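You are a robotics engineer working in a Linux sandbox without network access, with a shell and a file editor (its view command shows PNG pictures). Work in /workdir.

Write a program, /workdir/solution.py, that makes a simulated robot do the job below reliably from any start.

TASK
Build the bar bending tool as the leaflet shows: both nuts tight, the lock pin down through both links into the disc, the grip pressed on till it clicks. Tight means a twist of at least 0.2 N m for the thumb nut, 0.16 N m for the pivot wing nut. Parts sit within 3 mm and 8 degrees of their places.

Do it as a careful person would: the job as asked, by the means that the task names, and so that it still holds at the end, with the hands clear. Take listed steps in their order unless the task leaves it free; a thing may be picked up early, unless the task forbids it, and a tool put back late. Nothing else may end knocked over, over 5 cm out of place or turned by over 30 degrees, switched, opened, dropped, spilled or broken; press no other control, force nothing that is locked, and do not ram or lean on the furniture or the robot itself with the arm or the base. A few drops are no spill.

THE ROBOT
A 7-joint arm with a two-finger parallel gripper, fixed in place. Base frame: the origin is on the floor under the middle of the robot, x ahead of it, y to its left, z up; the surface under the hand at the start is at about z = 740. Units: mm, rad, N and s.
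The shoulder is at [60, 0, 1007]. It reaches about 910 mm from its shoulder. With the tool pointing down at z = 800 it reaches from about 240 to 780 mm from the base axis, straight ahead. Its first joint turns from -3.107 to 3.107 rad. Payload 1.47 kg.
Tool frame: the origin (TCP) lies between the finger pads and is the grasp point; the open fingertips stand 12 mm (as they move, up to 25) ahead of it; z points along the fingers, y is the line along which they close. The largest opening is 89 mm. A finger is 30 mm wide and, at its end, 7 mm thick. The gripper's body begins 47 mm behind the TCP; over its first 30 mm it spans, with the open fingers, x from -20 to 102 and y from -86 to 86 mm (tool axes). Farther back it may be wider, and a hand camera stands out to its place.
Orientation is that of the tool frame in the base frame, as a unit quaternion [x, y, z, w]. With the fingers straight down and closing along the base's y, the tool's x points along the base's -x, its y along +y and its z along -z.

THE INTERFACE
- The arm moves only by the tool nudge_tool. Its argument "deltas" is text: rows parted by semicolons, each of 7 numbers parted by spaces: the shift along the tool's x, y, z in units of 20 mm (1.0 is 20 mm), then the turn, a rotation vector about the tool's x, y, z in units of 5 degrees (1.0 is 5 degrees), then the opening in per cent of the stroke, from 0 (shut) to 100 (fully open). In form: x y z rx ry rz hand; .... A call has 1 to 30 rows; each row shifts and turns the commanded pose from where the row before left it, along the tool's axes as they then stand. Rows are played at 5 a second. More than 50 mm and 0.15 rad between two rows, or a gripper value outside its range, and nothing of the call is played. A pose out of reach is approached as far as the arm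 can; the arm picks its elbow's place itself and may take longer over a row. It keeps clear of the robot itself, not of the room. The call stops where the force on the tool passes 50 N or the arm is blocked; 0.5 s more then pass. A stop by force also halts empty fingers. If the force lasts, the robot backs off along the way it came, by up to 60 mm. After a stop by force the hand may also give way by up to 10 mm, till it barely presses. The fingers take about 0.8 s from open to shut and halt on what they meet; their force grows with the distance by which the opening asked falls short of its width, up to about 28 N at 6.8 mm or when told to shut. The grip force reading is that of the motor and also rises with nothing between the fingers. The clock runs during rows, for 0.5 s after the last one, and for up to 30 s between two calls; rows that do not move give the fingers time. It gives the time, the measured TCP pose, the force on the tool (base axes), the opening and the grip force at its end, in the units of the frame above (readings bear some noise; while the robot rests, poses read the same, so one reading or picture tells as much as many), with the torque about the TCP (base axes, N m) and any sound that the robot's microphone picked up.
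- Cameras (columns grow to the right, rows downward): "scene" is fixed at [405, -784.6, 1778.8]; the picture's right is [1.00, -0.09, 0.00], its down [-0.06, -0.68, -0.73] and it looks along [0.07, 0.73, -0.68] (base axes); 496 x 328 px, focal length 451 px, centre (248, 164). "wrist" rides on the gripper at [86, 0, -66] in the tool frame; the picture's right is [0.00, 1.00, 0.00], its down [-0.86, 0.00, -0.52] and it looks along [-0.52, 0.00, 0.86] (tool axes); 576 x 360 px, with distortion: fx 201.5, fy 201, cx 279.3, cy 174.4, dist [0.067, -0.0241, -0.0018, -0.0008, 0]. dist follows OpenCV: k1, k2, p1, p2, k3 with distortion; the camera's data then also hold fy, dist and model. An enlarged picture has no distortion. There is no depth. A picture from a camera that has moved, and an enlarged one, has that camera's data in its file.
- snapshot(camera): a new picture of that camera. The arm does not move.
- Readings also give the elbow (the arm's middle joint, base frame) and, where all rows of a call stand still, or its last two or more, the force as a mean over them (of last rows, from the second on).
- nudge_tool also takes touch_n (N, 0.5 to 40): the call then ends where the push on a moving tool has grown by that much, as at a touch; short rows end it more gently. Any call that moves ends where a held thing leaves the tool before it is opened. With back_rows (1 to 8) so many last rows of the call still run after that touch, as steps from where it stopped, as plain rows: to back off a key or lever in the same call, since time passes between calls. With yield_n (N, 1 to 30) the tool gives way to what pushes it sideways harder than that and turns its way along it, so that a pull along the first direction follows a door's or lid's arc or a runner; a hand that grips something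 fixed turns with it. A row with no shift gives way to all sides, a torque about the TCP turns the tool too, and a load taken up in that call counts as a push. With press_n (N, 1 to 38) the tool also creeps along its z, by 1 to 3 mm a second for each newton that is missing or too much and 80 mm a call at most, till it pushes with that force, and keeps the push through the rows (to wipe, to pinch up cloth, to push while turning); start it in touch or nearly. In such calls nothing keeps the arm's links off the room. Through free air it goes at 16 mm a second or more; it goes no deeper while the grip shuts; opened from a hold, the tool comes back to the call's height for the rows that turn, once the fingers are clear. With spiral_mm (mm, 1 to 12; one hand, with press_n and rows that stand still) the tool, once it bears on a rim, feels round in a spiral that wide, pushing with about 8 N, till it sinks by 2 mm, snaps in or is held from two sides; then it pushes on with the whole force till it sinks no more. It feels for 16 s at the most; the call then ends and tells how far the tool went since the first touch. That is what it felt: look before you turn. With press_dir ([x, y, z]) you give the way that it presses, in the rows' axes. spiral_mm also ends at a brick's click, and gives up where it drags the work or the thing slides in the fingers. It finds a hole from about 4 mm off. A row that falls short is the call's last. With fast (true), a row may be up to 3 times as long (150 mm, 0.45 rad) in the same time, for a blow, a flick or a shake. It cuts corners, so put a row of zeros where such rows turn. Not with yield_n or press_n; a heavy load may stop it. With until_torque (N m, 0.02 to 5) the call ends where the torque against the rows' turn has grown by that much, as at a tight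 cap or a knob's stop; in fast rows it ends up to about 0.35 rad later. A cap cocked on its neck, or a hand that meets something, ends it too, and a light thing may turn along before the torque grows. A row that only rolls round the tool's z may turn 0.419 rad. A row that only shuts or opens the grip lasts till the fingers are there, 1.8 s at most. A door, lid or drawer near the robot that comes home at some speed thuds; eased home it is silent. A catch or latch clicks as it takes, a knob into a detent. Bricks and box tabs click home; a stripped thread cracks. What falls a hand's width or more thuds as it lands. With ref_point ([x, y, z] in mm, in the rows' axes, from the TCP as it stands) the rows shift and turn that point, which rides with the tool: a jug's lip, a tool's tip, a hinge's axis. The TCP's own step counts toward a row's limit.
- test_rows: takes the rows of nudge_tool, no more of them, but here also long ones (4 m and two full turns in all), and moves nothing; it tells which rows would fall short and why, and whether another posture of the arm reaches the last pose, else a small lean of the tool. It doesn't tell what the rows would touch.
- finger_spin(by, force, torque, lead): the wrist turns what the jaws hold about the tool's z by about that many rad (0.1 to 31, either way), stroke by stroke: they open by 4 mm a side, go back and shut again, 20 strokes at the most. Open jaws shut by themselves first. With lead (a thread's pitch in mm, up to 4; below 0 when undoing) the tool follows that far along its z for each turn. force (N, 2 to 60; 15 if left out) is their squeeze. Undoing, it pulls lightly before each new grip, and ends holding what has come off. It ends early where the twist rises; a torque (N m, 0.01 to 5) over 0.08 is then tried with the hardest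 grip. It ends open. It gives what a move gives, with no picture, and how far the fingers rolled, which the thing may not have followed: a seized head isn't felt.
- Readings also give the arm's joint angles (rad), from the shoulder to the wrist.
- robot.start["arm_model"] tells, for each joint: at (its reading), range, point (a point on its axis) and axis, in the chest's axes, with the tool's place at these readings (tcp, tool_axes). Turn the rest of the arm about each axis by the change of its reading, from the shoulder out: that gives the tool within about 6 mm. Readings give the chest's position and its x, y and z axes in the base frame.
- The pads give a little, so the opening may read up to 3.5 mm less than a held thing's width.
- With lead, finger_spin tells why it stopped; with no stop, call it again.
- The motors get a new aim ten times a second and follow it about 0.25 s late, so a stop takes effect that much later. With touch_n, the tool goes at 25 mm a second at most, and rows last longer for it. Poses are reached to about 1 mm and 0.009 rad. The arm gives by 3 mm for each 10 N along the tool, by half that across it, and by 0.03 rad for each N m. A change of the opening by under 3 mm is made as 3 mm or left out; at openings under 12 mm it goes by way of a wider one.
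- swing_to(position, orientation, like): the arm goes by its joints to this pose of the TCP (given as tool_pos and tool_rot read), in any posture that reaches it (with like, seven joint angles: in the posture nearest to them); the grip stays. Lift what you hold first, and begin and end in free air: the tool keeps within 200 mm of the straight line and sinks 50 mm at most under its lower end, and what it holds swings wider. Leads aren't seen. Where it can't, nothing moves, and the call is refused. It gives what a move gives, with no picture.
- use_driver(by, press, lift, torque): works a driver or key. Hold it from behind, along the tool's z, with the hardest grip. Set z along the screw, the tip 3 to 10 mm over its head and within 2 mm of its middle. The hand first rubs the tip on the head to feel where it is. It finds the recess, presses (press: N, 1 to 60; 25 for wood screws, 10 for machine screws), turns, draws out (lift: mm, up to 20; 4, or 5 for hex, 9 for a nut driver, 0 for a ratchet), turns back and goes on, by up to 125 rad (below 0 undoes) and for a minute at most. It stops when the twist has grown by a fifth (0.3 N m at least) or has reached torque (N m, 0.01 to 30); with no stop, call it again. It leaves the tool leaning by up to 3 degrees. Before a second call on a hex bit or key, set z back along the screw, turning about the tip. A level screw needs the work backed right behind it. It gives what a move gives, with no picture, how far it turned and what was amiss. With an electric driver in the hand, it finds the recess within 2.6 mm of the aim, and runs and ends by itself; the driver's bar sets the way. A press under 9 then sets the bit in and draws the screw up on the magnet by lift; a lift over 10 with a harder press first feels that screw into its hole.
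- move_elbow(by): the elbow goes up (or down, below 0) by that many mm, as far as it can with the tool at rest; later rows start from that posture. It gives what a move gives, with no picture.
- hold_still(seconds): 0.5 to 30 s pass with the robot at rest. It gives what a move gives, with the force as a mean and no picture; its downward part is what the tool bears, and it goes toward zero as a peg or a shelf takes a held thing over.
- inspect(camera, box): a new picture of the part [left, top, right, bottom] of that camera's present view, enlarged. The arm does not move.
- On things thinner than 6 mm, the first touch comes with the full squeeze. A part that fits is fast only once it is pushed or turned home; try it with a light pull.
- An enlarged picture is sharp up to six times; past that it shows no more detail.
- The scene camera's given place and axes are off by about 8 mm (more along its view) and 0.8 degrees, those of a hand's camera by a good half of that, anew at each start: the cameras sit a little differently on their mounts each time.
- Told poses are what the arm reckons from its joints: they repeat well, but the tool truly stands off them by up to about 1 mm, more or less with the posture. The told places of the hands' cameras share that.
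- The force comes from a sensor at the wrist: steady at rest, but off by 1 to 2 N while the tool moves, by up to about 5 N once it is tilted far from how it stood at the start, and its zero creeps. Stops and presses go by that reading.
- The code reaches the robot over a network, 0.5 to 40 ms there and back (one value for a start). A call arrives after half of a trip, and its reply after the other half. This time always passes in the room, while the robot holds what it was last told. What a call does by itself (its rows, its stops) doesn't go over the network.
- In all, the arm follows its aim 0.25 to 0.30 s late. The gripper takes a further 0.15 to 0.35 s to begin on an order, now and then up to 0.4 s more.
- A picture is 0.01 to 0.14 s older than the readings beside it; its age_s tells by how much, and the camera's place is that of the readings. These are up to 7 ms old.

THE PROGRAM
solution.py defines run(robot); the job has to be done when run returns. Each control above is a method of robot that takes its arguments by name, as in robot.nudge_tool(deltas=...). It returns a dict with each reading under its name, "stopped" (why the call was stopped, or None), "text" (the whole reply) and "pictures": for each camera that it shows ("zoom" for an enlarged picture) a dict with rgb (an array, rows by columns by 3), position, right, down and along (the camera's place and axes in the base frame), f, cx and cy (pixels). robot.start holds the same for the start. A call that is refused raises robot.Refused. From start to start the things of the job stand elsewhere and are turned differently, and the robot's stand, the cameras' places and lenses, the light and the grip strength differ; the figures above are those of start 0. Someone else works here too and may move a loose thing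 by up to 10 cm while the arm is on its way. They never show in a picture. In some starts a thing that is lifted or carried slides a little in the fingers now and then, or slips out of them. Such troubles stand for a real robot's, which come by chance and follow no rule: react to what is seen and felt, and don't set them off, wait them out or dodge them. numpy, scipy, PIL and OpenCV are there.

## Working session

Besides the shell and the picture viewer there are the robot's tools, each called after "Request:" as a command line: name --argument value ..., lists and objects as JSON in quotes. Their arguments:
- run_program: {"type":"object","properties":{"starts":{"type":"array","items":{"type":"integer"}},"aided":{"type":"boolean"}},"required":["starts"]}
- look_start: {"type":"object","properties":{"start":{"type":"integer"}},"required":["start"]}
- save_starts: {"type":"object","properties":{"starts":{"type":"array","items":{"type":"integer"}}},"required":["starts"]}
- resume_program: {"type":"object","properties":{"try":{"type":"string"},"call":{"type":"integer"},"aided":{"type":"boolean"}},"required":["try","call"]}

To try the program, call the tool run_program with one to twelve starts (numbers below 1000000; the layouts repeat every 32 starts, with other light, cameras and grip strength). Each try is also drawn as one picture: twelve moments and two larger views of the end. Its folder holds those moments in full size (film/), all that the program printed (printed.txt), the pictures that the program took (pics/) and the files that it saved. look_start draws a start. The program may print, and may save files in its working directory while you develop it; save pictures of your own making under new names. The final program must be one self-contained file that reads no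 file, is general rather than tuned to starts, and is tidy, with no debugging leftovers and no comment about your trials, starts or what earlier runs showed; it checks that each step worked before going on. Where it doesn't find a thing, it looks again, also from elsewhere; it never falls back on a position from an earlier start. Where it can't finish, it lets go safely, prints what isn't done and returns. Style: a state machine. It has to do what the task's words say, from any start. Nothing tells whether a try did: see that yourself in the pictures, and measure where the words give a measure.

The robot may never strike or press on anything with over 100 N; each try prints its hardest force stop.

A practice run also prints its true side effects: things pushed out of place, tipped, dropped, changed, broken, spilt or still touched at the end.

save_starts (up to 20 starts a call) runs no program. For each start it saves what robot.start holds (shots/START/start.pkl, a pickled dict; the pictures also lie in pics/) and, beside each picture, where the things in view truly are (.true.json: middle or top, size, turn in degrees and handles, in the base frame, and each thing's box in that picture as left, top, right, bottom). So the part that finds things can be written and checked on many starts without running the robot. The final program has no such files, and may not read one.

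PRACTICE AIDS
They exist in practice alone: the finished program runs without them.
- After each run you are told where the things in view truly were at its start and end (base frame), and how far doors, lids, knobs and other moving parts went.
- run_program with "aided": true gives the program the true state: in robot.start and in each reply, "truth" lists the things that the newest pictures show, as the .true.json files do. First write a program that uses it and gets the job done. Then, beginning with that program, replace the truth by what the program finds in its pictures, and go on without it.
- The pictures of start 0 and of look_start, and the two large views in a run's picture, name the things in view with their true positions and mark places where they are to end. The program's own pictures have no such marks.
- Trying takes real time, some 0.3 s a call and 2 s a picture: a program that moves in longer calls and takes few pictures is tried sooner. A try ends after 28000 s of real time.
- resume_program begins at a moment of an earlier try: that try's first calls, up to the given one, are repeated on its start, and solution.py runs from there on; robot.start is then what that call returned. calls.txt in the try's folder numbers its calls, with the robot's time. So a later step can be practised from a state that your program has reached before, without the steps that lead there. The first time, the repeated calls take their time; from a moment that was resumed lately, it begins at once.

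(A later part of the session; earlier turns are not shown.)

```bash
cd /workdir && cat src/p1_geom.py src/p2_models.py
```

```text
"""Builds the bar bending tool of the leaflet. Lengths are in mm, angles in rad, poses are 4 x 4 matrices."""
from dataclasses import dataclass, replace
from enum import Enum, auto
from functools import cached_property, lru_cache
from itertools import combinations, product, takewhile

import cv2
import numpy as np
from scipy.spatial.transform import Rotation

DEG = np.pi / 180
TABLE_Z = 740.0
SHOULDER = np.array([60.0, 0.0, 1007.0])
X, Y, Z = np.eye(3)


# ---------------------------------------------------------------- poses

def shift(x, y=None, z=None):
    pose = np.eye(4)
    pose[:3, 3] = x if y is None else (x, y, z)
    return pose


def turn(rotvec):
    pose = np.eye(4)
    pose[:3, :3] = cv2.Rodrigues(np.asarray(rotvec, float))[0]
    return pose


def frame(origin, y_axis, z_axis):
    pose = shift(origin)
    pose[:3, :3] = np.column_stack([np.cross(y_axis, z_axis), y_axis, z_axis])
    return pose


def inverse(pose):
    back = np.eye(4)
    back[:3, :3] = pose[:3, :3].T
    back[:3, 3] = -pose[:3, 3] @ pose[:3, :3]
    return back


def apply(pose, points):
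    return np.asarray(points, float) @ pose[:3, :3].T + pose[:3, 3]


def about(point, rotvec):
    return shift(point) @ turn(rotvec) @ shift(-np.asarray(point))


def raised(pose, height):
    return shift(0, 0, height) @ pose


def rotvec_of(pose):
    return Rotation.from_matrix(pose[:3, :3]).as_rotvec()


def norm(vectors):
    return np.linalg.norm(vectors, axis=-1)


def unit(vectors):
    return vectors / np.maximum(norm(vectors), 1e-9)[..., None]


def heading(vector):
    return np.arctan2(vector[1], vector[0])


def level(angle):
    return np.array([np.cos(angle), np.sin(angle), 0.0])


def wrap(angle, period=2 * np.pi):
    return (angle + period / 2) % period - period / 2


# ---------------------------------------------------------------- solids

@dataclass(eq=False)
class Prism:
    """A box with rounded upright edges (a cylinder if fully rounded); without a colour it is a bore."""
    place: np.ndarray
    half: np.ndarray
    corner: float
    colour: str = None
    bevel: tuple = (0.0, 0.0)

    def ring(self, spacing):
        """Points round the cross-section, and their outward normals."""
        core = self.half[:2] - self.corner
        points, normals = [], []
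        for k, signs in enumerate(((1, 1), (-1, 1), (-1, -1), (1, -1))):
            centre = np.r_[core * signs, 0.0]
            count = max(int(self.corner * np.pi / 2 / spacing + 0.37), 4 if self.corner > 2.9 else 0)
            for i in range(count):
                normals.append(level((k + (i + 0.5) / count) * np.pi / 2))
                points.append(centre + self.corner * normals[-1])
            length = 2 * core[k % 2]
            count = int(length / spacing + 0.77)
            for i in range(count):
                normals.append(level((k + 1) * np.pi / 2))
                points.append(centre + self.corner * normals[-1] + level((k + 2) * np.pi / 2) * length * (i + 0.5) / count)
        return np.array(points), np.array(normals)

    @cached_property
    def hull(self):
        ring = self.ring(max(4.0, self.half.max() / 20))[0]
        ring = np.r_[ring, [self.half * (x, y, 0) for x in (-1, 1) for y in (-1, 1)]] if not self.corner else ring
        return apply(self.place, np.r_[ring - self.half * Z, ring + self.half * Z])

    def rims(self, spacing):
        """Rows of point, tangent and the normals of the two faces that meet there."""
        points, out = self.ring(spacing)
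        along = np.cross(Z, out)
        out = out if self.colour else -out
        rows = []
        for side, bevel in zip((-1, 1), self.bevel):
            if bevel is None:
                continue
            end = np.tile(side * Z, (len(points), 1))
            rim = points + end * self.half[2]
            wall = out if self.colour else end
            slope = unit(wall + end)
            if bevel:
                rows.append(np.stack([rim - end * bevel, along, wall, slope], 1))
            rows.append(np.stack([rim - out * bevel, along, slope if bevel else wall, end], 1))
        rows = np.concatenate(rows) @ self.place[:3, :3].T
        rows[:, 0] += self.place[:3, 3]
        return rows

    def uprights(self, directions, spacing):
        """Points on the upright lines that lie farthest out in the given level directions."""
        low, high = (side * (self.half[2] - (bevel or 0)) for side, bevel in zip((-1, 1), self.bevel))
        count = int((high - low) / spacing + 0.77)
        heights = low + (high - low) * (np.arange(count) + 0.5) / max(count, 1)
        feet = np.sign(directions) * np.r_[self.half[:2] - self.corner, 0] + self.corner * directions
        return apply(self.place, (feet[:, None] + heights[:, None] * Z).reshape(-1, 3))

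    def flanks(self, eye, spacing):
        """Points on the two upright lines that bound the prism as seen from the eye."""
        eye = apply(inverse(self.place), eye)
        spread = np.arccos(min(1.0, self.corner / max(norm(eye[:2]), 1e-6)))
        sides = [level(heading(eye) + side * spread) for side in (-1, 1) if spread > 0.5]
        return self.uprights(np.reshape(sides, (-1, 3)), spacing)


def block(colour, length, width, z0, z1, x=0.0, y=0.0, corner=0.0, bevel=(0.0, 0.0), on=np.eye(4)):
    return Prism(on @ shift(x, y, (z0 + z1) / 2), np.array([length, width, z1 - z0]) / 2, corner, colour, bevel)


def rod(colour, diameter, z0, z1, x=0.0, y=0.0, bevel=(0.0, 0.0)):
    return block(colour, diameter, diameter, z0, z1, x, y, diameter / 2, bevel)


def bore(diameter, z0, z1, x=0.0, y=0.0, bevel=(0.0, 0.0)):
    return rod(None, diameter, z0, z1, x, y, bevel)


class Shape:
    """Solids, each followed by its bores."""

    def __init__(self, *prisms, spacing=2.5):
        self.prisms = prisms
        self.solids = [prism for prism in prisms if prism.colour]
        self.spacing = spacing

    @cached_property
    def rims(self):
        return [prism.rims(self.spacing) for prism in self.prisms]

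    @cached_property
    def skeleton(self):
        """Points along the edges of the solids, for clearance tests."""
        diagonals = np.array([level((k + 0.5) * np.pi / 2) for k in range(4)])
        points = []
        for prism in self.solids:
            spacing = max(3.5, prism.half.max() / 6)
            points += [prism.rims(spacing)[:, 0], prism.uprights(diagonals, spacing)]
        return np.concatenate(points)

    @cached_property
    def middle(self):
        return (self.skeleton.min(0) + self.skeleton.max(0)) / 2

    @cached_property
    def radius(self):
        return norm(self.skeleton - self.middle).max()


@dataclass(eq=False)
class Thing:
    """A shape in its place. One that was seen has a score, the view and the rivals: what else it might be."""
    name: str
    shape: Shape
    pose: np.ndarray
    score: float = 0.0
    views: tuple = ()
    rivals: tuple = ()

    @property
    def middle(self):
        return apply(self.pose, self.shape.middle)

    @property
    def skeleton(self):
        return apply(self.pose, self.shape.skeleton)

    def at(self, pose):
        return Thing(self.name, self.shape, pose, self.score)


class Bodies:
    """The solids of several things, for distance and line-of-sight tests."""

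    def __init__(self, things):
        solids = [(thing.pose @ prism.place, prism) for thing in things for prism in thing.shape.solids]
        places = np.reshape([place for place, _ in solids], (-1, 4, 4))
        self.axes, self.centres = places[:, :3, :3], places[:, None, :3, 3]
        self.half = np.reshape([prism.half for _, prism in solids], (-1, 1, 3))
        self.corner = np.reshape([prism.corner for _, prism in solids], (-1, 1))

    def distance(self, points):
        """Signed distance of each point from the nearest solid."""
        over = np.abs((points - self.centres) @ self.axes) - self.half
        x, y, z = over[..., 0] + self.corner, over[..., 1] + self.corner, over[..., 2]
        side = np.hypot(np.maximum(x, 0), np.maximum(y, 0)) + np.minimum(np.maximum(x, y), 0) - self.corner
        whole = np.hypot(np.maximum(side, 0), np.maximum(z, 0)) + np.minimum(np.maximum(side, z), 0)
        return whole.min(0, initial=1e3)

    def crossed(self, points, eye, grow=0.0):
        """For each solid and point: does the line from the point to the eye pass through the solid?"""
        start, way = (points - self.centres) @ self.axes, (eye - points) @ self.axes + 1e-9
        near, far = (-self.half - grow - start) / way, (self.half + grow - start) / way
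        enter, leave = np.minimum(near, far).max(-1), np.maximum(near, far).min(-1)
        radius = norm(self.half[..., :2] - self.corner[..., None]) + self.corner + grow * np.where(self.corner, 1, 1.5)
        a, b = (way[..., :2] ** 2).sum(-1), (start * way)[..., :2].sum(-1)
        square = b * b - a * ((start[..., :2] ** 2).sum(-1) - radius ** 2)
        root = np.sqrt(np.maximum(square, 0))
        enter, leave = np.maximum(enter, (-b - root) / a), np.minimum(leave, (root - b) / a)
        return (square > 0) & (np.maximum(enter, 0) < np.minimum(leave, 1))


def contour(thing, eye, others=()):
    """Points and tangents, in the thing's frame, of those of its edges that the eye sees."""
    shape, local_eye = thing.shape, apply(inverse(thing.pose), eye)
    points, tangents, owners, owner = [], [], [], -1
    for prism, rims in zip(shape.prisms, shape.rims):
        owner += bool(prism.colour)
        sight = unit(local_eye - rims[:, 0])
        facing = rims[(rims[:, 2:] * sight[:, None]).sum(-1).max(1) > 0.08]
        flanks = prism.flanks(local_eye, shape.spacing) if prism.colour else np.zeros((0, 3))
        points += [facing[:, 0], flanks]
        tangents += [facing[:, 1], np.tile(prism.place[:3, 2], (len(flanks), 1))]
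        owners += [owner] * (len(facing) + len(flanks))
    points, tangents = np.concatenate(points), np.concatenate(tangents)
    placed = apply(thing.pose, points)
    foreign = np.arange(len(shape.solids))[:, None] != np.array(owners)
    hidden = (Bodies([thing]).crossed(placed, eye, -0.1) & foreign).any(0)
    hidden |= Bodies(others).crossed(placed + 1.5 * unit(eye - placed), eye, 0.3).any(0)
    return points[~hidden], tangents[~hidden]


# ---------------------------------------------------------------- the kit

STOP_HOLES = {angle: 58 * level(angle * DEG) for angle in (-45, 45, 90, 135, 180)}
BASE = Shape(
    block("yellow", 275, 156, 0, 8, 52.5, bevel=(0, 1)),
    rod("blue", 150, 8, 24), bore(8.5, 8, 24, 66, bevel=(None, 0)),
    *(bore(10.5, 8, 24, x, y, (None, 0)) for x, y, _ in STOP_HOLES.values()),
    rod("steel", 14, 24, 72.5, bevel=(0, 2)), rod("steel", 7.9, 72.5, 85.5, bevel=(None, 1)),
    rod("steel", 8, 24, 59, -29, -50, (0, 1)), rod("steel", 8, 24, 40, 5, -50, (0, 1.5)),
    rod("steel", 14, 8, 30, 122, 54, (0, 2)), rod("steel", 14, 8, 30, 122, -54, (0, 2)),
    block("yellow", 20, 40, 8, 23.8, 122), block("yellow", 16, 40, 8, 31.8, 176), spacing=4)
RACK = Shape(block("black", 244, 36, 0, 18), *(bore(10.7, 4, 18, 40 * k - 100, bevel=(None, 0)) for k in range(6)), spacing=4)
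LEAFLET = Shape(block("white", 420, 299, 0, 2, y=149.5, on=turn(62 * DEG * X)), block("white", 420, 186, 0, 2, y=97), spacing=8)
WALL = Shape(block("white", 3000, 100, 0, 1200, y=245))

FLIP, ON_SIDE, ON_END = turn(np.pi * X), turn(np.pi / 2 * X), turn(np.pi / 2 * Y)
UPRIGHT = np.eye(4)


@dataclass
class Hold:
    """Where the pads can meet a part from both sides, given as points midway between them."""
    points: np.ndarray
    width: float
    across: np.ndarray
    cost: float = 0.0


def round_hold(diameter, *stretches):
    return [Hold(np.outer(np.concatenate([np.arange(z0, z1, 0.5) for z0, z1 in stretches]), Z), diameter, Y)]


def flat_hold(width, across, centre, size, cost=0.0):
    """Two flat faces of the given size: along the first and the second of the axes that lie in them."""
    axes = [axis for axis in (X, Y, Z) if not axis @ across]
    offsets = np.array(list(product(*(np.arange(0.5 - length / 2, length / 2) for length in size))))
    return [Hold(centre + offsets @ axes, width, side * across, cost) for side in (1, -1)]


@dataclass(eq=False)
class Kind:
    """A sort of part. It looks the same 'folds' times in a turn (0: round), and upside down if 'flips'."""
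    name: str
    shape: Shape
    colours: tuple
    holds: list
    lies: tuple = (UPRIGHT, ON_END)
    folds: int = 0
    flips: bool = True

    @cached_property
    def rests(self):
        """Its poses on a level top at z = 0, with its middle over the origin; the usual one first."""
        poses = [lie @ shift(-self.shape.middle) for lie in self.lies]
        return [raised(pose, -apply(pose, self.shape.skeleton)[:, 2].min()) for pose in poses]

    @cached_property
    def twins(self):
        """The turns that leave it looking the same, apart from those of a round part about its axis."""
        folds = max(self.folds, 1)
        overs = [UPRIGHT] + [about(self.shape.middle * Z, np.pi * X)] * self.flips
        return [turn(2 * np.pi * k / folds * Z) @ over for k in range(folds) for over in overs]

    @property
    def height(self):
        return 2 * self.shape.middle[2]


def ring_shape(colour, diameter, height, hole, bevel=0.8):
    return Shape(rod(colour, diameter, 0, height, bevel=(bevel, bevel)), bore(hole, 0, height, bevel=(1, 1)), spacing=2)


def former_shape(diameter, flange):
    return Shape(rod("steel", diameter, 0, flange, bevel=(0.8, 0)), bore(14.6, 0, 24, bevel=(1, None)),
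                 rod("steel", diameter, 24 - flange, 24, bevel=(0, 0.8)), bore(14.6, 0, 24, bevel=(None, 1)))


def grip_shape(length, width):
    """The grip's cross-section flattens between the fingers."""
    return Shape(block("black", length, width, 0, 52, corner=width / 2), bore(14.6, 0, 52, bevel=(1.2, None)),
                 block("black", length, width, 52, 62, corner=width / 2, bevel=(None, 2.6)))


def wing(side):
    upright = shift(0, 2.25, 0) @ ON_SIDE
    return block("steel", 19, 10.6, 0, 4.5, corner=3.5, on=upright @ shift(13.9 * side, 12.8, 0) @ turn(57 * side * DEG * Z))


SQUARE_FORMER = Kind("square former", Shape(block("steel", 34, 34, 0, 24, corner=2), bore(14.7, 0, 24)), ("steel",),
                     flat_hold(34, Y, (0, 0, 12), (30, 24)), folds=4)
SMALL_FORMER = Kind("small former", former_shape(36, 8.8), ("steel",), round_hold(36, (1, 8), (16, 23)))
LARGE_FORMER = Kind("large former", former_shape(48, 8.2), ("steel",), round_hold(48, (1, 8), (16, 23)))
ANVIL = Kind("anvil block", Shape(block("green", 64, 24, 0, 22, corner=2), bore(8.8, 0, 22, -17), bore(8.8, 0, 22, 17)),
             ("green",), flat_hold(24, Y, (0, 0, 11), (30, 22)) + flat_hold(22, Z, (0, 0, 11), (24, 24), 1),
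             (UPRIGHT, ON_SIDE, ON_END), folds=2)
THUMB_NUT = Kind("thumb nut", Shape(rod("brass", 14, 0, 5.7, bevel=(0, None)), bore(8.5, 0, 17, bevel=(0.5, None)),
                                    rod("brass", 26, 5.7, 17), bore(8.5, 0, 17, bevel=(None, 0.5)), spacing=2),
                 ("brass",), round_hold(26, (6, 17)), (UPRIGHT, FLIP, ON_END), flips=False)
STOP_PIN = Kind("plain stop pin", Shape(rod("steel", 10, 0, 54, bevel=(1.7, 1.7)), spacing=2), ("steel",),
                round_hold(10, (28, 52)))
STOP_ROLLER = Kind("stop roller", ring_shape("black", 24, 26, 10.6), ("black",), round_hold(24, (1, 25)))
LINK = Kind("lever link", Shape(block("red", 154, 28, 0, 8, 62, corner=8), bore(14.4, 0, 8), bore(8.6, 0, 8, 66),
                                *(bore(10.4, 0, 8, x) for x in (45, 96, 124))),
            ("red",), [hold for x in (70, 55, 85, 40) for hold in flat_hold(28, Y, (x, 0, 4), (30, 8), abs(x - 65) / 15)],
            (UPRIGHT,), folds=1)
SHOULDERED_PIN = Kind("shouldered pin", Shape(rod("steel", 10, 0, 7.5, bevel=(1.65, 0)), rod("steel", 10, 31.5, 39, bevel=(0, 1.65)),
                                              rod("steel", 14, 7.5, 31.5, bevel=(0.4, 0.4)), spacing=2),
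                      ("steel",), round_hold(14, (8, 31)))
PRESSURE_ROLLER = Kind("pressure roller", ring_shape("brass", 30, 23.5, 14.6), ("brass",), round_hold(30, (1, 22.5)))
HANDLE = Kind("lever handle", Shape(block("red", 56, 24, 0, 23.6, 14), bore(14.5, 0, 23.6), bore(14.5, 0, 23.6, 28),
                                    block("red", 82, 19.8, 0, 9.8, 83), rod("steel", 14, 9.8, 62, 110, bevel=(0, 2))),
              ("red",), flat_hold(24, Y, (27, 0, 12), (30, 23)) + flat_hold(23.6, Z, (27, 0, 11.8), (30, 24), 1)
              + flat_hold(19.8, Y, (62, 0, 5), (30, 9), 2) + flat_hold(14, X, (110, 0, 42), (1, 34), 3),
              (UPRIGHT, ON_SIDE, inverse(ON_SIDE)), folds=1, flips=False)
WASHER = Kind("thrust washer", ring_shape("brass", 28, 8, 14.6, 0.6), ("brass",), round_hold(28, (1, 7.5)))
WING_NUT = Kind("wing nut", Shape(rod("steel", 17.6, 0, 12, bevel=(0.5, 0.8)), bore(8.5, 0, 12, bevel=(0.6, 0.6)),
                                  wing(1), wing(-1), spacing=2),
                ("steel",), flat_hold(17.6, Y, (0, 0, 6), (1, 11)) + flat_hold(40, X, (0, 0, 16), (4, 5), 1),
                (UPRIGHT, FLIP, turn(115 * DEG * X), ON_SIDE), folds=2, flips=False)
LOCK_PIN = Kind("lock pin", Shape(rod("steel", 8, 0, 53, bevel=(1.8, None)), rod("red", 14, 53, 58, bevel=(0, None)),
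                                  rod("red", 20, 58, 72, bevel=(1.5, 2.5)), spacing=2),
                ("red",), round_hold(20, (59.5, 69.5)) + flat_hold(72, Z, (0, 0, 36), (4, 4), 2),
                (turn(84.2 * DEG * Y), FLIP), flips=False)
GRIP = Kind("grip", grip_shape(26, 26), ("black",), round_hold(26, (26, 59)) + flat_hold(62, Z, (0, 0, 31), (18, 18), 1),
            (ON_END, UPRIGHT, FLIP), flips=False)


@dataclass(eq=False)
class Step:
    """A part's seat in the base's frame, and the heights over it at which it meets a pin or a hole.

    It is first lowered to 'pause' over the seat; there, one that 'steers' can swing the lever."""
    kind: Kind
    seat: tuple
    entries: tuple
    torque: float = 0.0
    pause: float = 0.0
    steers: bool = False

    @property
    def on_lever(self):
        return self.seat[1] == 0


STEPS = (
    Step(SQUARE_FORMER, (122, -54, 8), (22,)),
    Step(SMALL_FORMER, (122, 54, 8), (22,)),
    Step(ANVIL, (-12, -50, 24), (35, 16)),
    Step(THUMB_NUT, (-29, -50, 46), (13,), torque=0.2),
    Step(STOP_PIN, STOP_HOLES[135] + 8 * Z, (16,)),
    Step(STOP_PIN, STOP_HOLES[-45] + 8 * Z, (16,)),
    Step(STOP_ROLLER, STOP_HOLES[135] + 24 * Z, (38,)),
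    Step(STOP_ROLLER, STOP_HOLES[-45] + 24 * Z, (38,)),
    Step(LINK, (0, 0, 24), (61.5, 48.5), steers=True),
    Step(LARGE_FORMER, (0, 0, 32), (53.5, 40.5)),
    Step(SHOULDERED_PIN, (45, 0, 24.5), (7.5,)),
    Step(SHOULDERED_PIN, (96, 0, 24.5), (7.5,), steers=True),
    Step(SHOULDERED_PIN, (124, 0, 24.5), (7.5,), steers=True),
    Step(PRESSURE_ROLLER, (45, 0, 32), (31.5, 24)),
    Step(HANDLE, (96, 0, 32), (31.5, 24), steers=True),
    Step(LINK, (0, 0, 56), (29.5, 16.5, 7.5), steers=True),
    Step(WASHER, (0, 0, 64), (21.5, 8.5)),
    Step(WING_NUT, (0, 0, 72.5), (13,), torque=0.16),
    Step(LOCK_PIN, (66, 0, 11), (53, 21, 13), pause=15.5, steers=True),
    Step(GRIP, (206, 0, 42), (52,), pause=20),
)
PITCH = 1.25
KINDS = {step.kind.name: step.kind for step in STEPS}


# ---------------------------------------------------------------- the robot's own shape and reach

FULL_OPENING = 88.7
CAMERA_MOUNT = frame((86.3, 0, -66.3), unit(np.array([-0.856, 0, -0.517])), unit(np.array([-0.517, 0, 0.856])))


def fingertip(width):
    """How far the fingertips stand ahead of the TCP at this opening."""
    return np.sqrt(55 ** 2 - (width / 2 - 8.9) ** 2) - 30.0


@lru_cache(maxsize=None)
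def hand_shape(width, whole=True):
    tip, inner, prisms = fingertip(width), width / 2, []
    for side in (UPRIGHT, turn(np.pi * Z)):
        prisms += [block("black", 30, 7, tip - 17, tip, y=inner + 3.5, on=side),
                   block("black", 30, 12, tip - 42, tip - 17, y=inner + 6, on=side),
                   block("black", 33, 15, tip - 54, tip - 41, y=inner + 8.5, on=side),
                   block("black", 30, 48, -9, 6, y=24, on=side @ shift(0, inner + 10, tip - 48) @ turn(-40 * DEG * X))]
    if whole:
        prisms += [block("white", 66, 108, -150, -47, corner=12), block("black", 22, max(132, width + 84), -90, -50),
                   block("black", 30, 38, -120, -68, -45), block("black", 40, 44, -102, -55, 89),
                   block("black", 60, 16, -140, -80, 60), rod("white", 96, -300, -150)]
    return Shape(*prisms)


def azimuth(point):
    return heading(np.asarray(point) - SHOULDER)


def tool_pose(point, twist=0.0, tilt=np.zeros(3)):
    """Fingers down, the camera turned by 'twist' from the side away from the robot, and then tilted."""
    return shift(point) @ turn(tilt) @ turn((azimuth(point) + twist) * Z) @ FLIP


def twist_and_tilt(pose):
    axis = np.cross(-Z, pose[:3, 2])
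    tilt = unit(axis) * np.arctan2(norm(axis), -pose[2, 2])
    return wrap(heading((turn(-tilt) @ pose)[:3, 0]) - azimuth(pose[:3, 3])), tilt


def posture(poses):
    """For tool poses, with the elbow up: is each within easy reach, where is the wrist, how lies the forearm."""
    point, finger = poses[..., :3, 3] - SHOULDER, poses[..., :3, 2]
    forearm = unit(point * (1, 1, 0))
    for _ in range(6):
        offset = unit(forearm - finger * (forearm * finger).sum(-1, keepdims=True))
        wrist = point - 247 * finger - 76 * offset
        span = np.maximum(norm(wrist), 1.0)
        pitch = np.arcsin(wrist[..., 2] / span) - 0.2225 - np.arccos(
            np.clip((351.2 ** 2 + span ** 2 - 297.7 ** 2) / (702.4 * span), -1, 1))
        forearm = unit(wrist * (1, 1, 0)) * np.cos(pitch)[..., None] + np.sin(pitch)[..., None] * Z
    bend, roll = (forearm * offset).sum(-1), (offset * poses[..., :3, 0]).sum(-1)
    ahead = (wrist * unit(point * (1, 1, 0))).sum(-1)
    easy = (span < 640) & (ahead > 105) & (bend > 0.3) & (roll > np.cos(np.where(ahead > 220, 160, 125) * DEG))
    return easy, wrist + SHOULDER, forearm
```

```bash
cd /workdir && cat src/p3_fit.py src/p4_see.py
```

```text
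# ---------------------------------------------------------------- pictures and edge fitting

def sample(image, pixels):
    """Values of the image at pixel places; zero outside it."""
    flat = (pixels - 0.5).astype(np.float32).reshape(len(pixels), -1, 2)
    return cv2.remap(image, flat, None, cv2.INTER_LINEAR).reshape(pixels.shape[:-1] + image.shape[2:])


def camera_pose(picture):
    along = unit(np.asarray(picture["along"], float))
    return frame(picture["position"], unit(np.cross(along, picture["right"])), along)


class View:
    """An undistorted picture with its camera; 'blinds' are things that ride in front of the lens."""

    def __init__(self, picture, correction=np.eye(4), blinds=()):
        self.rgb = np.asarray(picture["rgb"])
        self.pose = camera_pose(picture) @ correction
        self.eye = self.pose[:3, 3]
        self.focal, self.centre = picture["f"], np.array([picture["cx"], picture["cy"]])
        self.size = np.array(self.rgb.shape[1::-1])
        self.blinds = list(blinds)

    def pixels(self, points):
        local = (points - self.eye) @ self.pose[:3, :3]
        return self.centre + self.focal * local[..., :2] / np.maximum(local[..., 2:], 1.0)

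    def rays(self, pixels):
        return (pixels - self.centre) / self.focal @ self.pose[:3, :2].T + self.pose[:3, 2]

    def at_height(self, pixels, z):
        rays = self.rays(pixels)
        return self.eye + rays * (z - self.eye[2]) / np.minimum(rays[..., 2:], -0.02)

    def holds(self, pixels, margin=3):
        return ((pixels > margin) & (pixels < self.size - margin)).all(-1)

    def scale(self, point):
        return self.focal / max((point - self.eye) @ self.pose[:3, 2], 1.0)

    @cached_property
    def slopes(self):
        """Colour gradients along columns and rows, in units of the picture's grain."""
        smooth = cv2.GaussianBlur(self.rgb.astype(np.float32), (0, 0), 1.0)
        across, down = cv2.Sobel(smooth, -1, 1, 0) / 8, cv2.Sobel(smooth, -1, 0, 1) / 8
        grain = 0.5 + 2.0 * np.median(norm(across[::3, ::3]))
        return across / grain, down / grain

    @cached_property
    def ridges(self):
        """How surely each pixel lies on a sharp edge, not on a soft shadow."""
        strength = np.hypot(*map(norm, self.slopes))
        sharp = cv2.morphologyEx(strength, cv2.MORPH_TOPHAT, np.ones((5, 5)))
        return sharp ** 2 / (sharp ** 2 + 9)

    def edge_strength(self, pixels, normals):
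        across, down = (sample(slope, pixels) for slope in self.slopes)
        nx, ny = normals[..., :1], normals[..., 1:]
        return np.maximum(norm(across * nx + down * ny) - norm(across * ny - down * nx), 0)


class Trace:
    """The edges of one thing that one view shows."""

    def __init__(self, view, thing, others):
        points, tangents = contour(thing, view.eye, [*others, *view.blinds])
        seen = view.holds(view.pixels(apply(thing.pose, points)))
        self.view, self.points = view, points[seen]
        self.scale = view.scale(thing.middle)
        way = unit(view.pixels(apply(thing.pose, self.points + 0.01 * tangents[seen])) - self.pixels(thing.pose))
        self.normals = way[:, ::-1] * (1, -1)

    def pixels(self, pose):
        return self.view.pixels(apply(pose, self.points))

    def match(self, pose, reach):
        """Distance in pixels from each point to the picture's edge beside it, and the trust in that edge."""
        if not len(self.points):
            return np.zeros(0), np.zeros(0)
        reach = max(reach * self.scale, 0.9)
        steps = np.arange(-int(2.5 * reach + 2), int(2.5 * reach + 2) + 1)
        normals = self.normals[:, None]
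        strength = self.view.edge_strength(self.pixels(pose)[:, None] + steps[:, None] * normals, normals)
        before, here, after = strength[:, :-2], strength[:, 1:-1], strength[:, 2:]
        offsets = steps[1:-1] + np.clip((after - before) / np.maximum(4 * here - 2 * before - 2 * after, 1e-6), -0.5, 0.5)
        trust = ((here > before) & (here >= after)) * here ** 2 / (here ** 2 + 2) * np.exp(-0.5 * (offsets / reach) ** 2)
        best = np.arange(len(trust)), trust.argmax(1)
        return offsets[best], trust[best]


def adjust(views, thing, poses_for, spread, others=(), reaches=(2.0, 1.0, 0.5, 0.25)):
    """Finds the numbers for which poses_for(numbers), one pose a view, lays the thing's edges on the pictures'.

    Returns them with the share of edges that the pictures bear out."""
    numbers, spread = np.zeros(len(spread)), np.asarray(spread, float)
    for reach in reaches:
        poses = poses_for(numbers)
        traces = [Trace(view, thing.at(pose), others) for view, pose in zip(views, poses)]
        scales = np.concatenate([np.full(len(trace.points), trace.scale) for trace in traces])
        if len(scales) < 8:
            return numbers, 0.0

        def along_normals(poses):
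            return np.concatenate([(t.pixels(pose) * t.normals).sum(1) for t, pose in zip(traces, poses)]) / scales

        here = along_normals(poses)
        slope = np.stack([(along_normals(poses_for(numbers + 1e-3 * step)) - here) / 1e-3 for step in np.diag(spread)], 1)
        for _ in range(4):
            offsets, trust = np.concatenate([t.match(pose, reach) for t, pose in zip(traces, poses_for(numbers))], 1)
            weighted = slope.T * trust / (0.6 + reach) ** 2
            numbers = numbers + spread * np.linalg.solve(
                weighted @ slope + np.eye(len(spread)), weighted @ (offsets / scales) - numbers / spread)
    return numbers, float(trust.mean())


def refine(views, thing, spread, others=(), reaches=(2.0, 1.0, 0.5, 0.25), axes=None):
    """Fits a thing's pose; spread is the doubt in three shifts and three turns, in the given axes."""
    axes = shift(thing.middle) if axes is None else axes
    spread = np.asarray(spread, float)
    basis, rest = np.eye(6)[spread > 0], inverse(axes) @ thing.pose

    def poses_for(numbers):
        change = numbers @ basis
        return [axes @ shift(change[:3]) @ turn(change[3:]) @ rest] * len(views)

    numbers, support = adjust(views, thing, poses_for, spread[spread > 0], others, reaches)
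    return thing.at(poses_for(numbers)[0]), support


def on_the_level(spread, thing):
    return spread, spread, 0, 0, 0, spread / thing.shape.radius


# ---------------------------------------------------------------- colours and blobs

def colour_masks(view):
    """Sorts the pixels by their colour, judged against that of the bench top."""
    logs = np.log(cv2.GaussianBlur(view.rgb.astype(np.float32), (0, 0), 1.2) + 6)
    tones = np.stack([logs[..., 0] - logs[..., 1], logs[..., 1] - logs[..., 2], logs.max(-1)], -1)
    woody = ((tones > (0.05, 0.0, 4.2)) & (tones < (0.45, 0.5, 5.55))).all(-1)
    bench = np.median(tones[woody], 0) if woody.mean() > 0.05 else np.array([0.2, 0.17, 5.2])
    red, yellow, light = np.moveaxis(tones - bench, -1, 0)
    tests = {"red": (red > 0.25) & (yellow < 0.7 * red),
             "brass": (yellow > 0.3) & (red > -0.3),
             "green": (red < -0.42) & (yellow > -0.17),
             "blue": (red < -0.42) & (yellow < -0.17),
             "black": light < -0.85,
             "steel": (red + yellow < -0.13) | (red < -0.12)}
    masks, free = {}, np.ones(red.shape, bool)
    for name, test in tests.items():
        masks[name], free = test & free, free & ~test
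    masks["bench"] = free | masks["steel"] & spread_smoothly(view, free)
    masks["white"] = (red < -0.07) & (light > -0.15) & ~masks["blue"]
    return masks


def disc(radius):
    return cv2.getStructuringElement(cv2.MORPH_ELLIPSE, (2 * round(radius) + 1,) * 2)


def spread_smoothly(view, mask):
    """The wide regions without an edge that belong in good part to the mask; this takes in its glare."""
    smooth = cv2.erode((np.hypot(*map(norm, view.slopes)) < 4).astype(np.uint8), disc(3))
    labels = cv2.connectedComponents(smooth)[1]
    sizes, shared = np.bincount(labels.ravel()), np.bincount(labels.ravel(), mask.ravel())
    return cv2.dilate(smooth * ((shared > 0.15 * sizes) & (sizes > 2000))[labels], disc(5)) > 0


def find_pattern(view, centre, reach, z, pattern):
    """Level poses near the centre at which pattern(x, y), weights for some colours, agrees with the view; the best first."""
    cell, masks = 4.0, colour_masks(view)
    span, own = np.arange(-reach - 250, reach + 251, cell), np.arange(-248, 249, cell)
    ground = np.stack([*np.meshgrid(span + centre[0], span + centre[1]), np.full((len(span),) * 2, z)], -1)
    plans = {name: sample(mask.astype(np.float32), view.pixels(ground)) for name, mask in masks.items()}
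    (x, y), finds = np.meshgrid(own, own), []
    for angle in np.arange(0, 360, 4) * DEG:
        weights = pattern(x * np.cos(angle) + y * np.sin(angle), y * np.cos(angle) - x * np.sin(angle))
        score = sum(cv2.matchTemplate(plans[name], weight.astype(np.float32), cv2.TM_CCORR) / weight[weight > 0].sum()
                    for name, weight in weights.items()) / len(weights)
        row, column = np.add(np.unravel_index(score.argmax(), score.shape), len(own) // 2)
        finds.append((score.max(), shift(*ground[row, column, :2], TABLE_Z) @ turn(angle * Z)))
    scores = np.array([score for score, _ in finds])
    peaks = scores >= np.max([np.roll(scores, steps) for steps in range(-4, 5)], 0)
    return [finds[k][1] for k in np.argsort(-scores) if peaks[k] and scores[k] > max(0.2, 0.6 * scores.max())][:4]


def base_pattern(x, y):
    disc, plate, around = np.hypot(x, y) < 75, (abs(x - 52) < 137) & (abs(y) < 78), (abs(x - 52) < 165) & (abs(y) < 105)
    return {"blue": 1.5 * disc - 0.5 * around, "brass": 1.5 * (plate & ~disc) - 0.5 * around}


def leaflet_pattern(x, y):
    sheet, around = (abs(x) < 212) & (abs(y - 20) < 20), (abs(x) < 245) & (abs(y + 10) < 30)
    return {"white": 1.0 * sheet - (around & ~sheet), "bench": 1.0 * (around & ~sheet) - sheet}


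def rack_pattern(x, y):
    return {"black": 2.0 * ((abs(x) < 124) & (abs(y) < 20)) - ((abs(x) < 144) & (abs(y) < 40))}


def silhouette(view, things, grow=0.0):
    mask = np.zeros(view.rgb.shape[:2], np.uint8)
    for thing in things:
        for prism in thing.shape.solids:
            points = apply(thing.pose, prism.hull)
            points = points[(points - view.eye) @ view.pose[:3, 2] > 10]
            if len(points):
                cv2.fillConvexPoly(mask, cv2.convexHull(view.pixels(points).astype(np.int32)), 1)
    return cv2.dilate(mask, disc(grow)).astype(bool)


class Blob:
    """A patch of a picture that no known thing explains."""

    def __init__(self, view, mask, masks, hidden):
        self.view, self.mask = view, mask
        self.pixels = np.argwhere(mask)[:, ::-1] + 0.5
        ground = view.at_height(self.pixels, TABLE_Z + 15)
        axes = np.linalg.eigh(np.cov(ground.T))[1]
        low, high = (ground @ axes).min(0), (ground @ axes).max(0)
        self.middle, self.size, self.heading = axes @ (low + high) / 2, np.sort((high - low)[1:]), heading(axes[:, 2])
        self.ground = ground
        self.colours = {name for name in ("red", "brass", "green") if masks[name][mask].mean() > 0.17} or {"steel", "black"}
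        self.whole = view.holds(self.pixels).all() and not (mask & hidden).any()

    def share_under(self, things):
        return silhouette(self.view, things, 2.5 * self.view.scale(self.middle))[self.mask].mean()


def find_blobs(view, known):
    """The unexplained patches on the bench top, the largest first."""
    masks, scale = colour_masks(view), view.scale(view.at_height(view.size / 2, TABLE_Z))
    top = cv2.morphologyEx(masks["bench"].astype(np.uint8), cv2.MORPH_OPEN, disc(8 * scale))
    if not top.any():
        return []
    cv2.fillConvexPoly(top, cv2.convexHull(cv2.findNonZero(top)), 1)
    odd = cv2.erode(top, disc(3 * scale)) & ~masks["bench"] & ~silhouette(view, known, 4 * scale) & ~silhouette(view, view.blinds, 8)
    odd = cv2.morphologyEx(cv2.morphologyEx(odd, cv2.MORPH_OPEN, disc(1.2 * scale)), cv2.MORPH_CLOSE, disc(2 * scale))
    count, labels = cv2.connectedComponents(cv2.dilate(odd, disc(2.5 * scale)))
    patches = sorted(((labels == k) & (odd > 0) for k in range(1, count)), key=np.sum, reverse=True)
    hidden = silhouette(view, view.blinds, 11)
    blobs = [Blob(view, patch, masks, hidden) for patch in patches if patch.sum() > 50 * scale ** 2]
    return [blob for blob in blobs if blob.size[0] > 7]


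def guesses(blob, kind, ground):
    """Poses in which a part of this kind, resting at that height, might show as the blob; each with its chance."""
    for rank, rest in enumerate(kind.rests):
        length, width, height = np.ptp(apply(rest, kind.shape.skeleton), axis=0)
        plan, standing = np.sort([length, width]), abs(rest[2, 2]) > 0.99
        shares = np.array([[0.55], [0.95]]) if plan[1] < 100 else np.array([[0.2], [0.55]])
        low, high = blob.view.at_height(blob.view.pixels(blob.middle), ground + shares * height)
        smear = 2.5 * norm((high - low)[:2])
        if (blob.size > 1.15 * plan + smear + 6).any() or (blob.size < 0.75 * plan - 14).any():
            continue
        chance = 0.85 if rank or kind is STOP_PIN else 1.0
        if standing and not kind.folds:
            angles = [0.0]
        elif plan[1] < 45:
            angles = np.arange(0, 360 / (kind.folds if standing else 1 + kind.flips), 22.5) * DEG
        else:
            angles = blob.heading + (width > length) * np.pi / 2 + np.add.outer((0, np.pi), np.arange(-18, 19, 9) / plan[1])
        for angle, centre in product(np.ravel(angles), (low, high) if smear > 8 else ((low + high) / 2,)):
            yield chance, Thing(kind.name, kind.shape, shift(*centre[:2], ground) @ turn(angle * Z) @ rest)


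def edges_explained(view, part, others):
    """The share of the picture's sharp edges on the part that are edges of the part."""
    trace, lines = Trace(view, part, others), np.zeros(view.rgb.shape[:2], np.uint8)
    half = 1.4 * trace.scale * trace.normals[:, None, ::-1] * ((1, -1), (-1, 1))
    cv2.polylines(lines, (trace.pixels(part.pose)[:, None] + half).astype(np.int32), False, 1, round(3 + 0.6 * trace.scale))
    weights = view.ridges * silhouette(view, [part], 3 * trace.scale)
    return (weights * lines).sum() / (weights.sum() + 1)


def likeliest(rivals, views, others):
    """Of parts with their chances, the one that the views bear out best."""
    fitted = []
    for chance, part in rivals:
        part, support = refine(views, part, on_the_level(2, part), others, (2, 1.2, 0.6, 0.35))
        part.score = chance * np.sqrt(support * np.mean([edges_explained(view, part, others) for view in views]))
        fitted.append((chance, part))
    best = max((part for _, part in fitted), key=lambda part: part.score)
    dbg('  ' * (len(views) == 1) + 'seen', best.middle.round(), [f'{p.name}/{p.pose[2, 2]:.0f}/{heading(p.pose[:3, 2]) / DEG:.0f} {p.score:.2f}' for _, p in sorted(fitted, key=lambda p: -p[1].score)[:4]])
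    return replace(best, views=tuple(views), rivals=tuple(fitted))


def identify(blob, close_view, kinds, others, ground=TABLE_Z):
    """The part that explains the blob best, with its score; None if no kind comes into question."""
    rough, distinct = [], []
    for chance, part in (guess for kind in kinds if blob.colours & set(kind.colours) for guess in guesses(blob, kind, ground)):
        part, support = refine([blob.view], part, on_the_level(6, part), others, (4, 2, 1))
        rough.append((chance * blob.share_under([part]) ** 2, support, part))
    for chance, _, part in sorted(rough, key=lambda trial: -trial[0] * trial[1]):
        if not any(part.name == other.name and norm(part.skeleton - other.skeleton).max() < 3 for _, other in distinct):
            distinct.append((chance, part))
    return likeliest(distinct[:6], [close_view], others) if distinct else None
```

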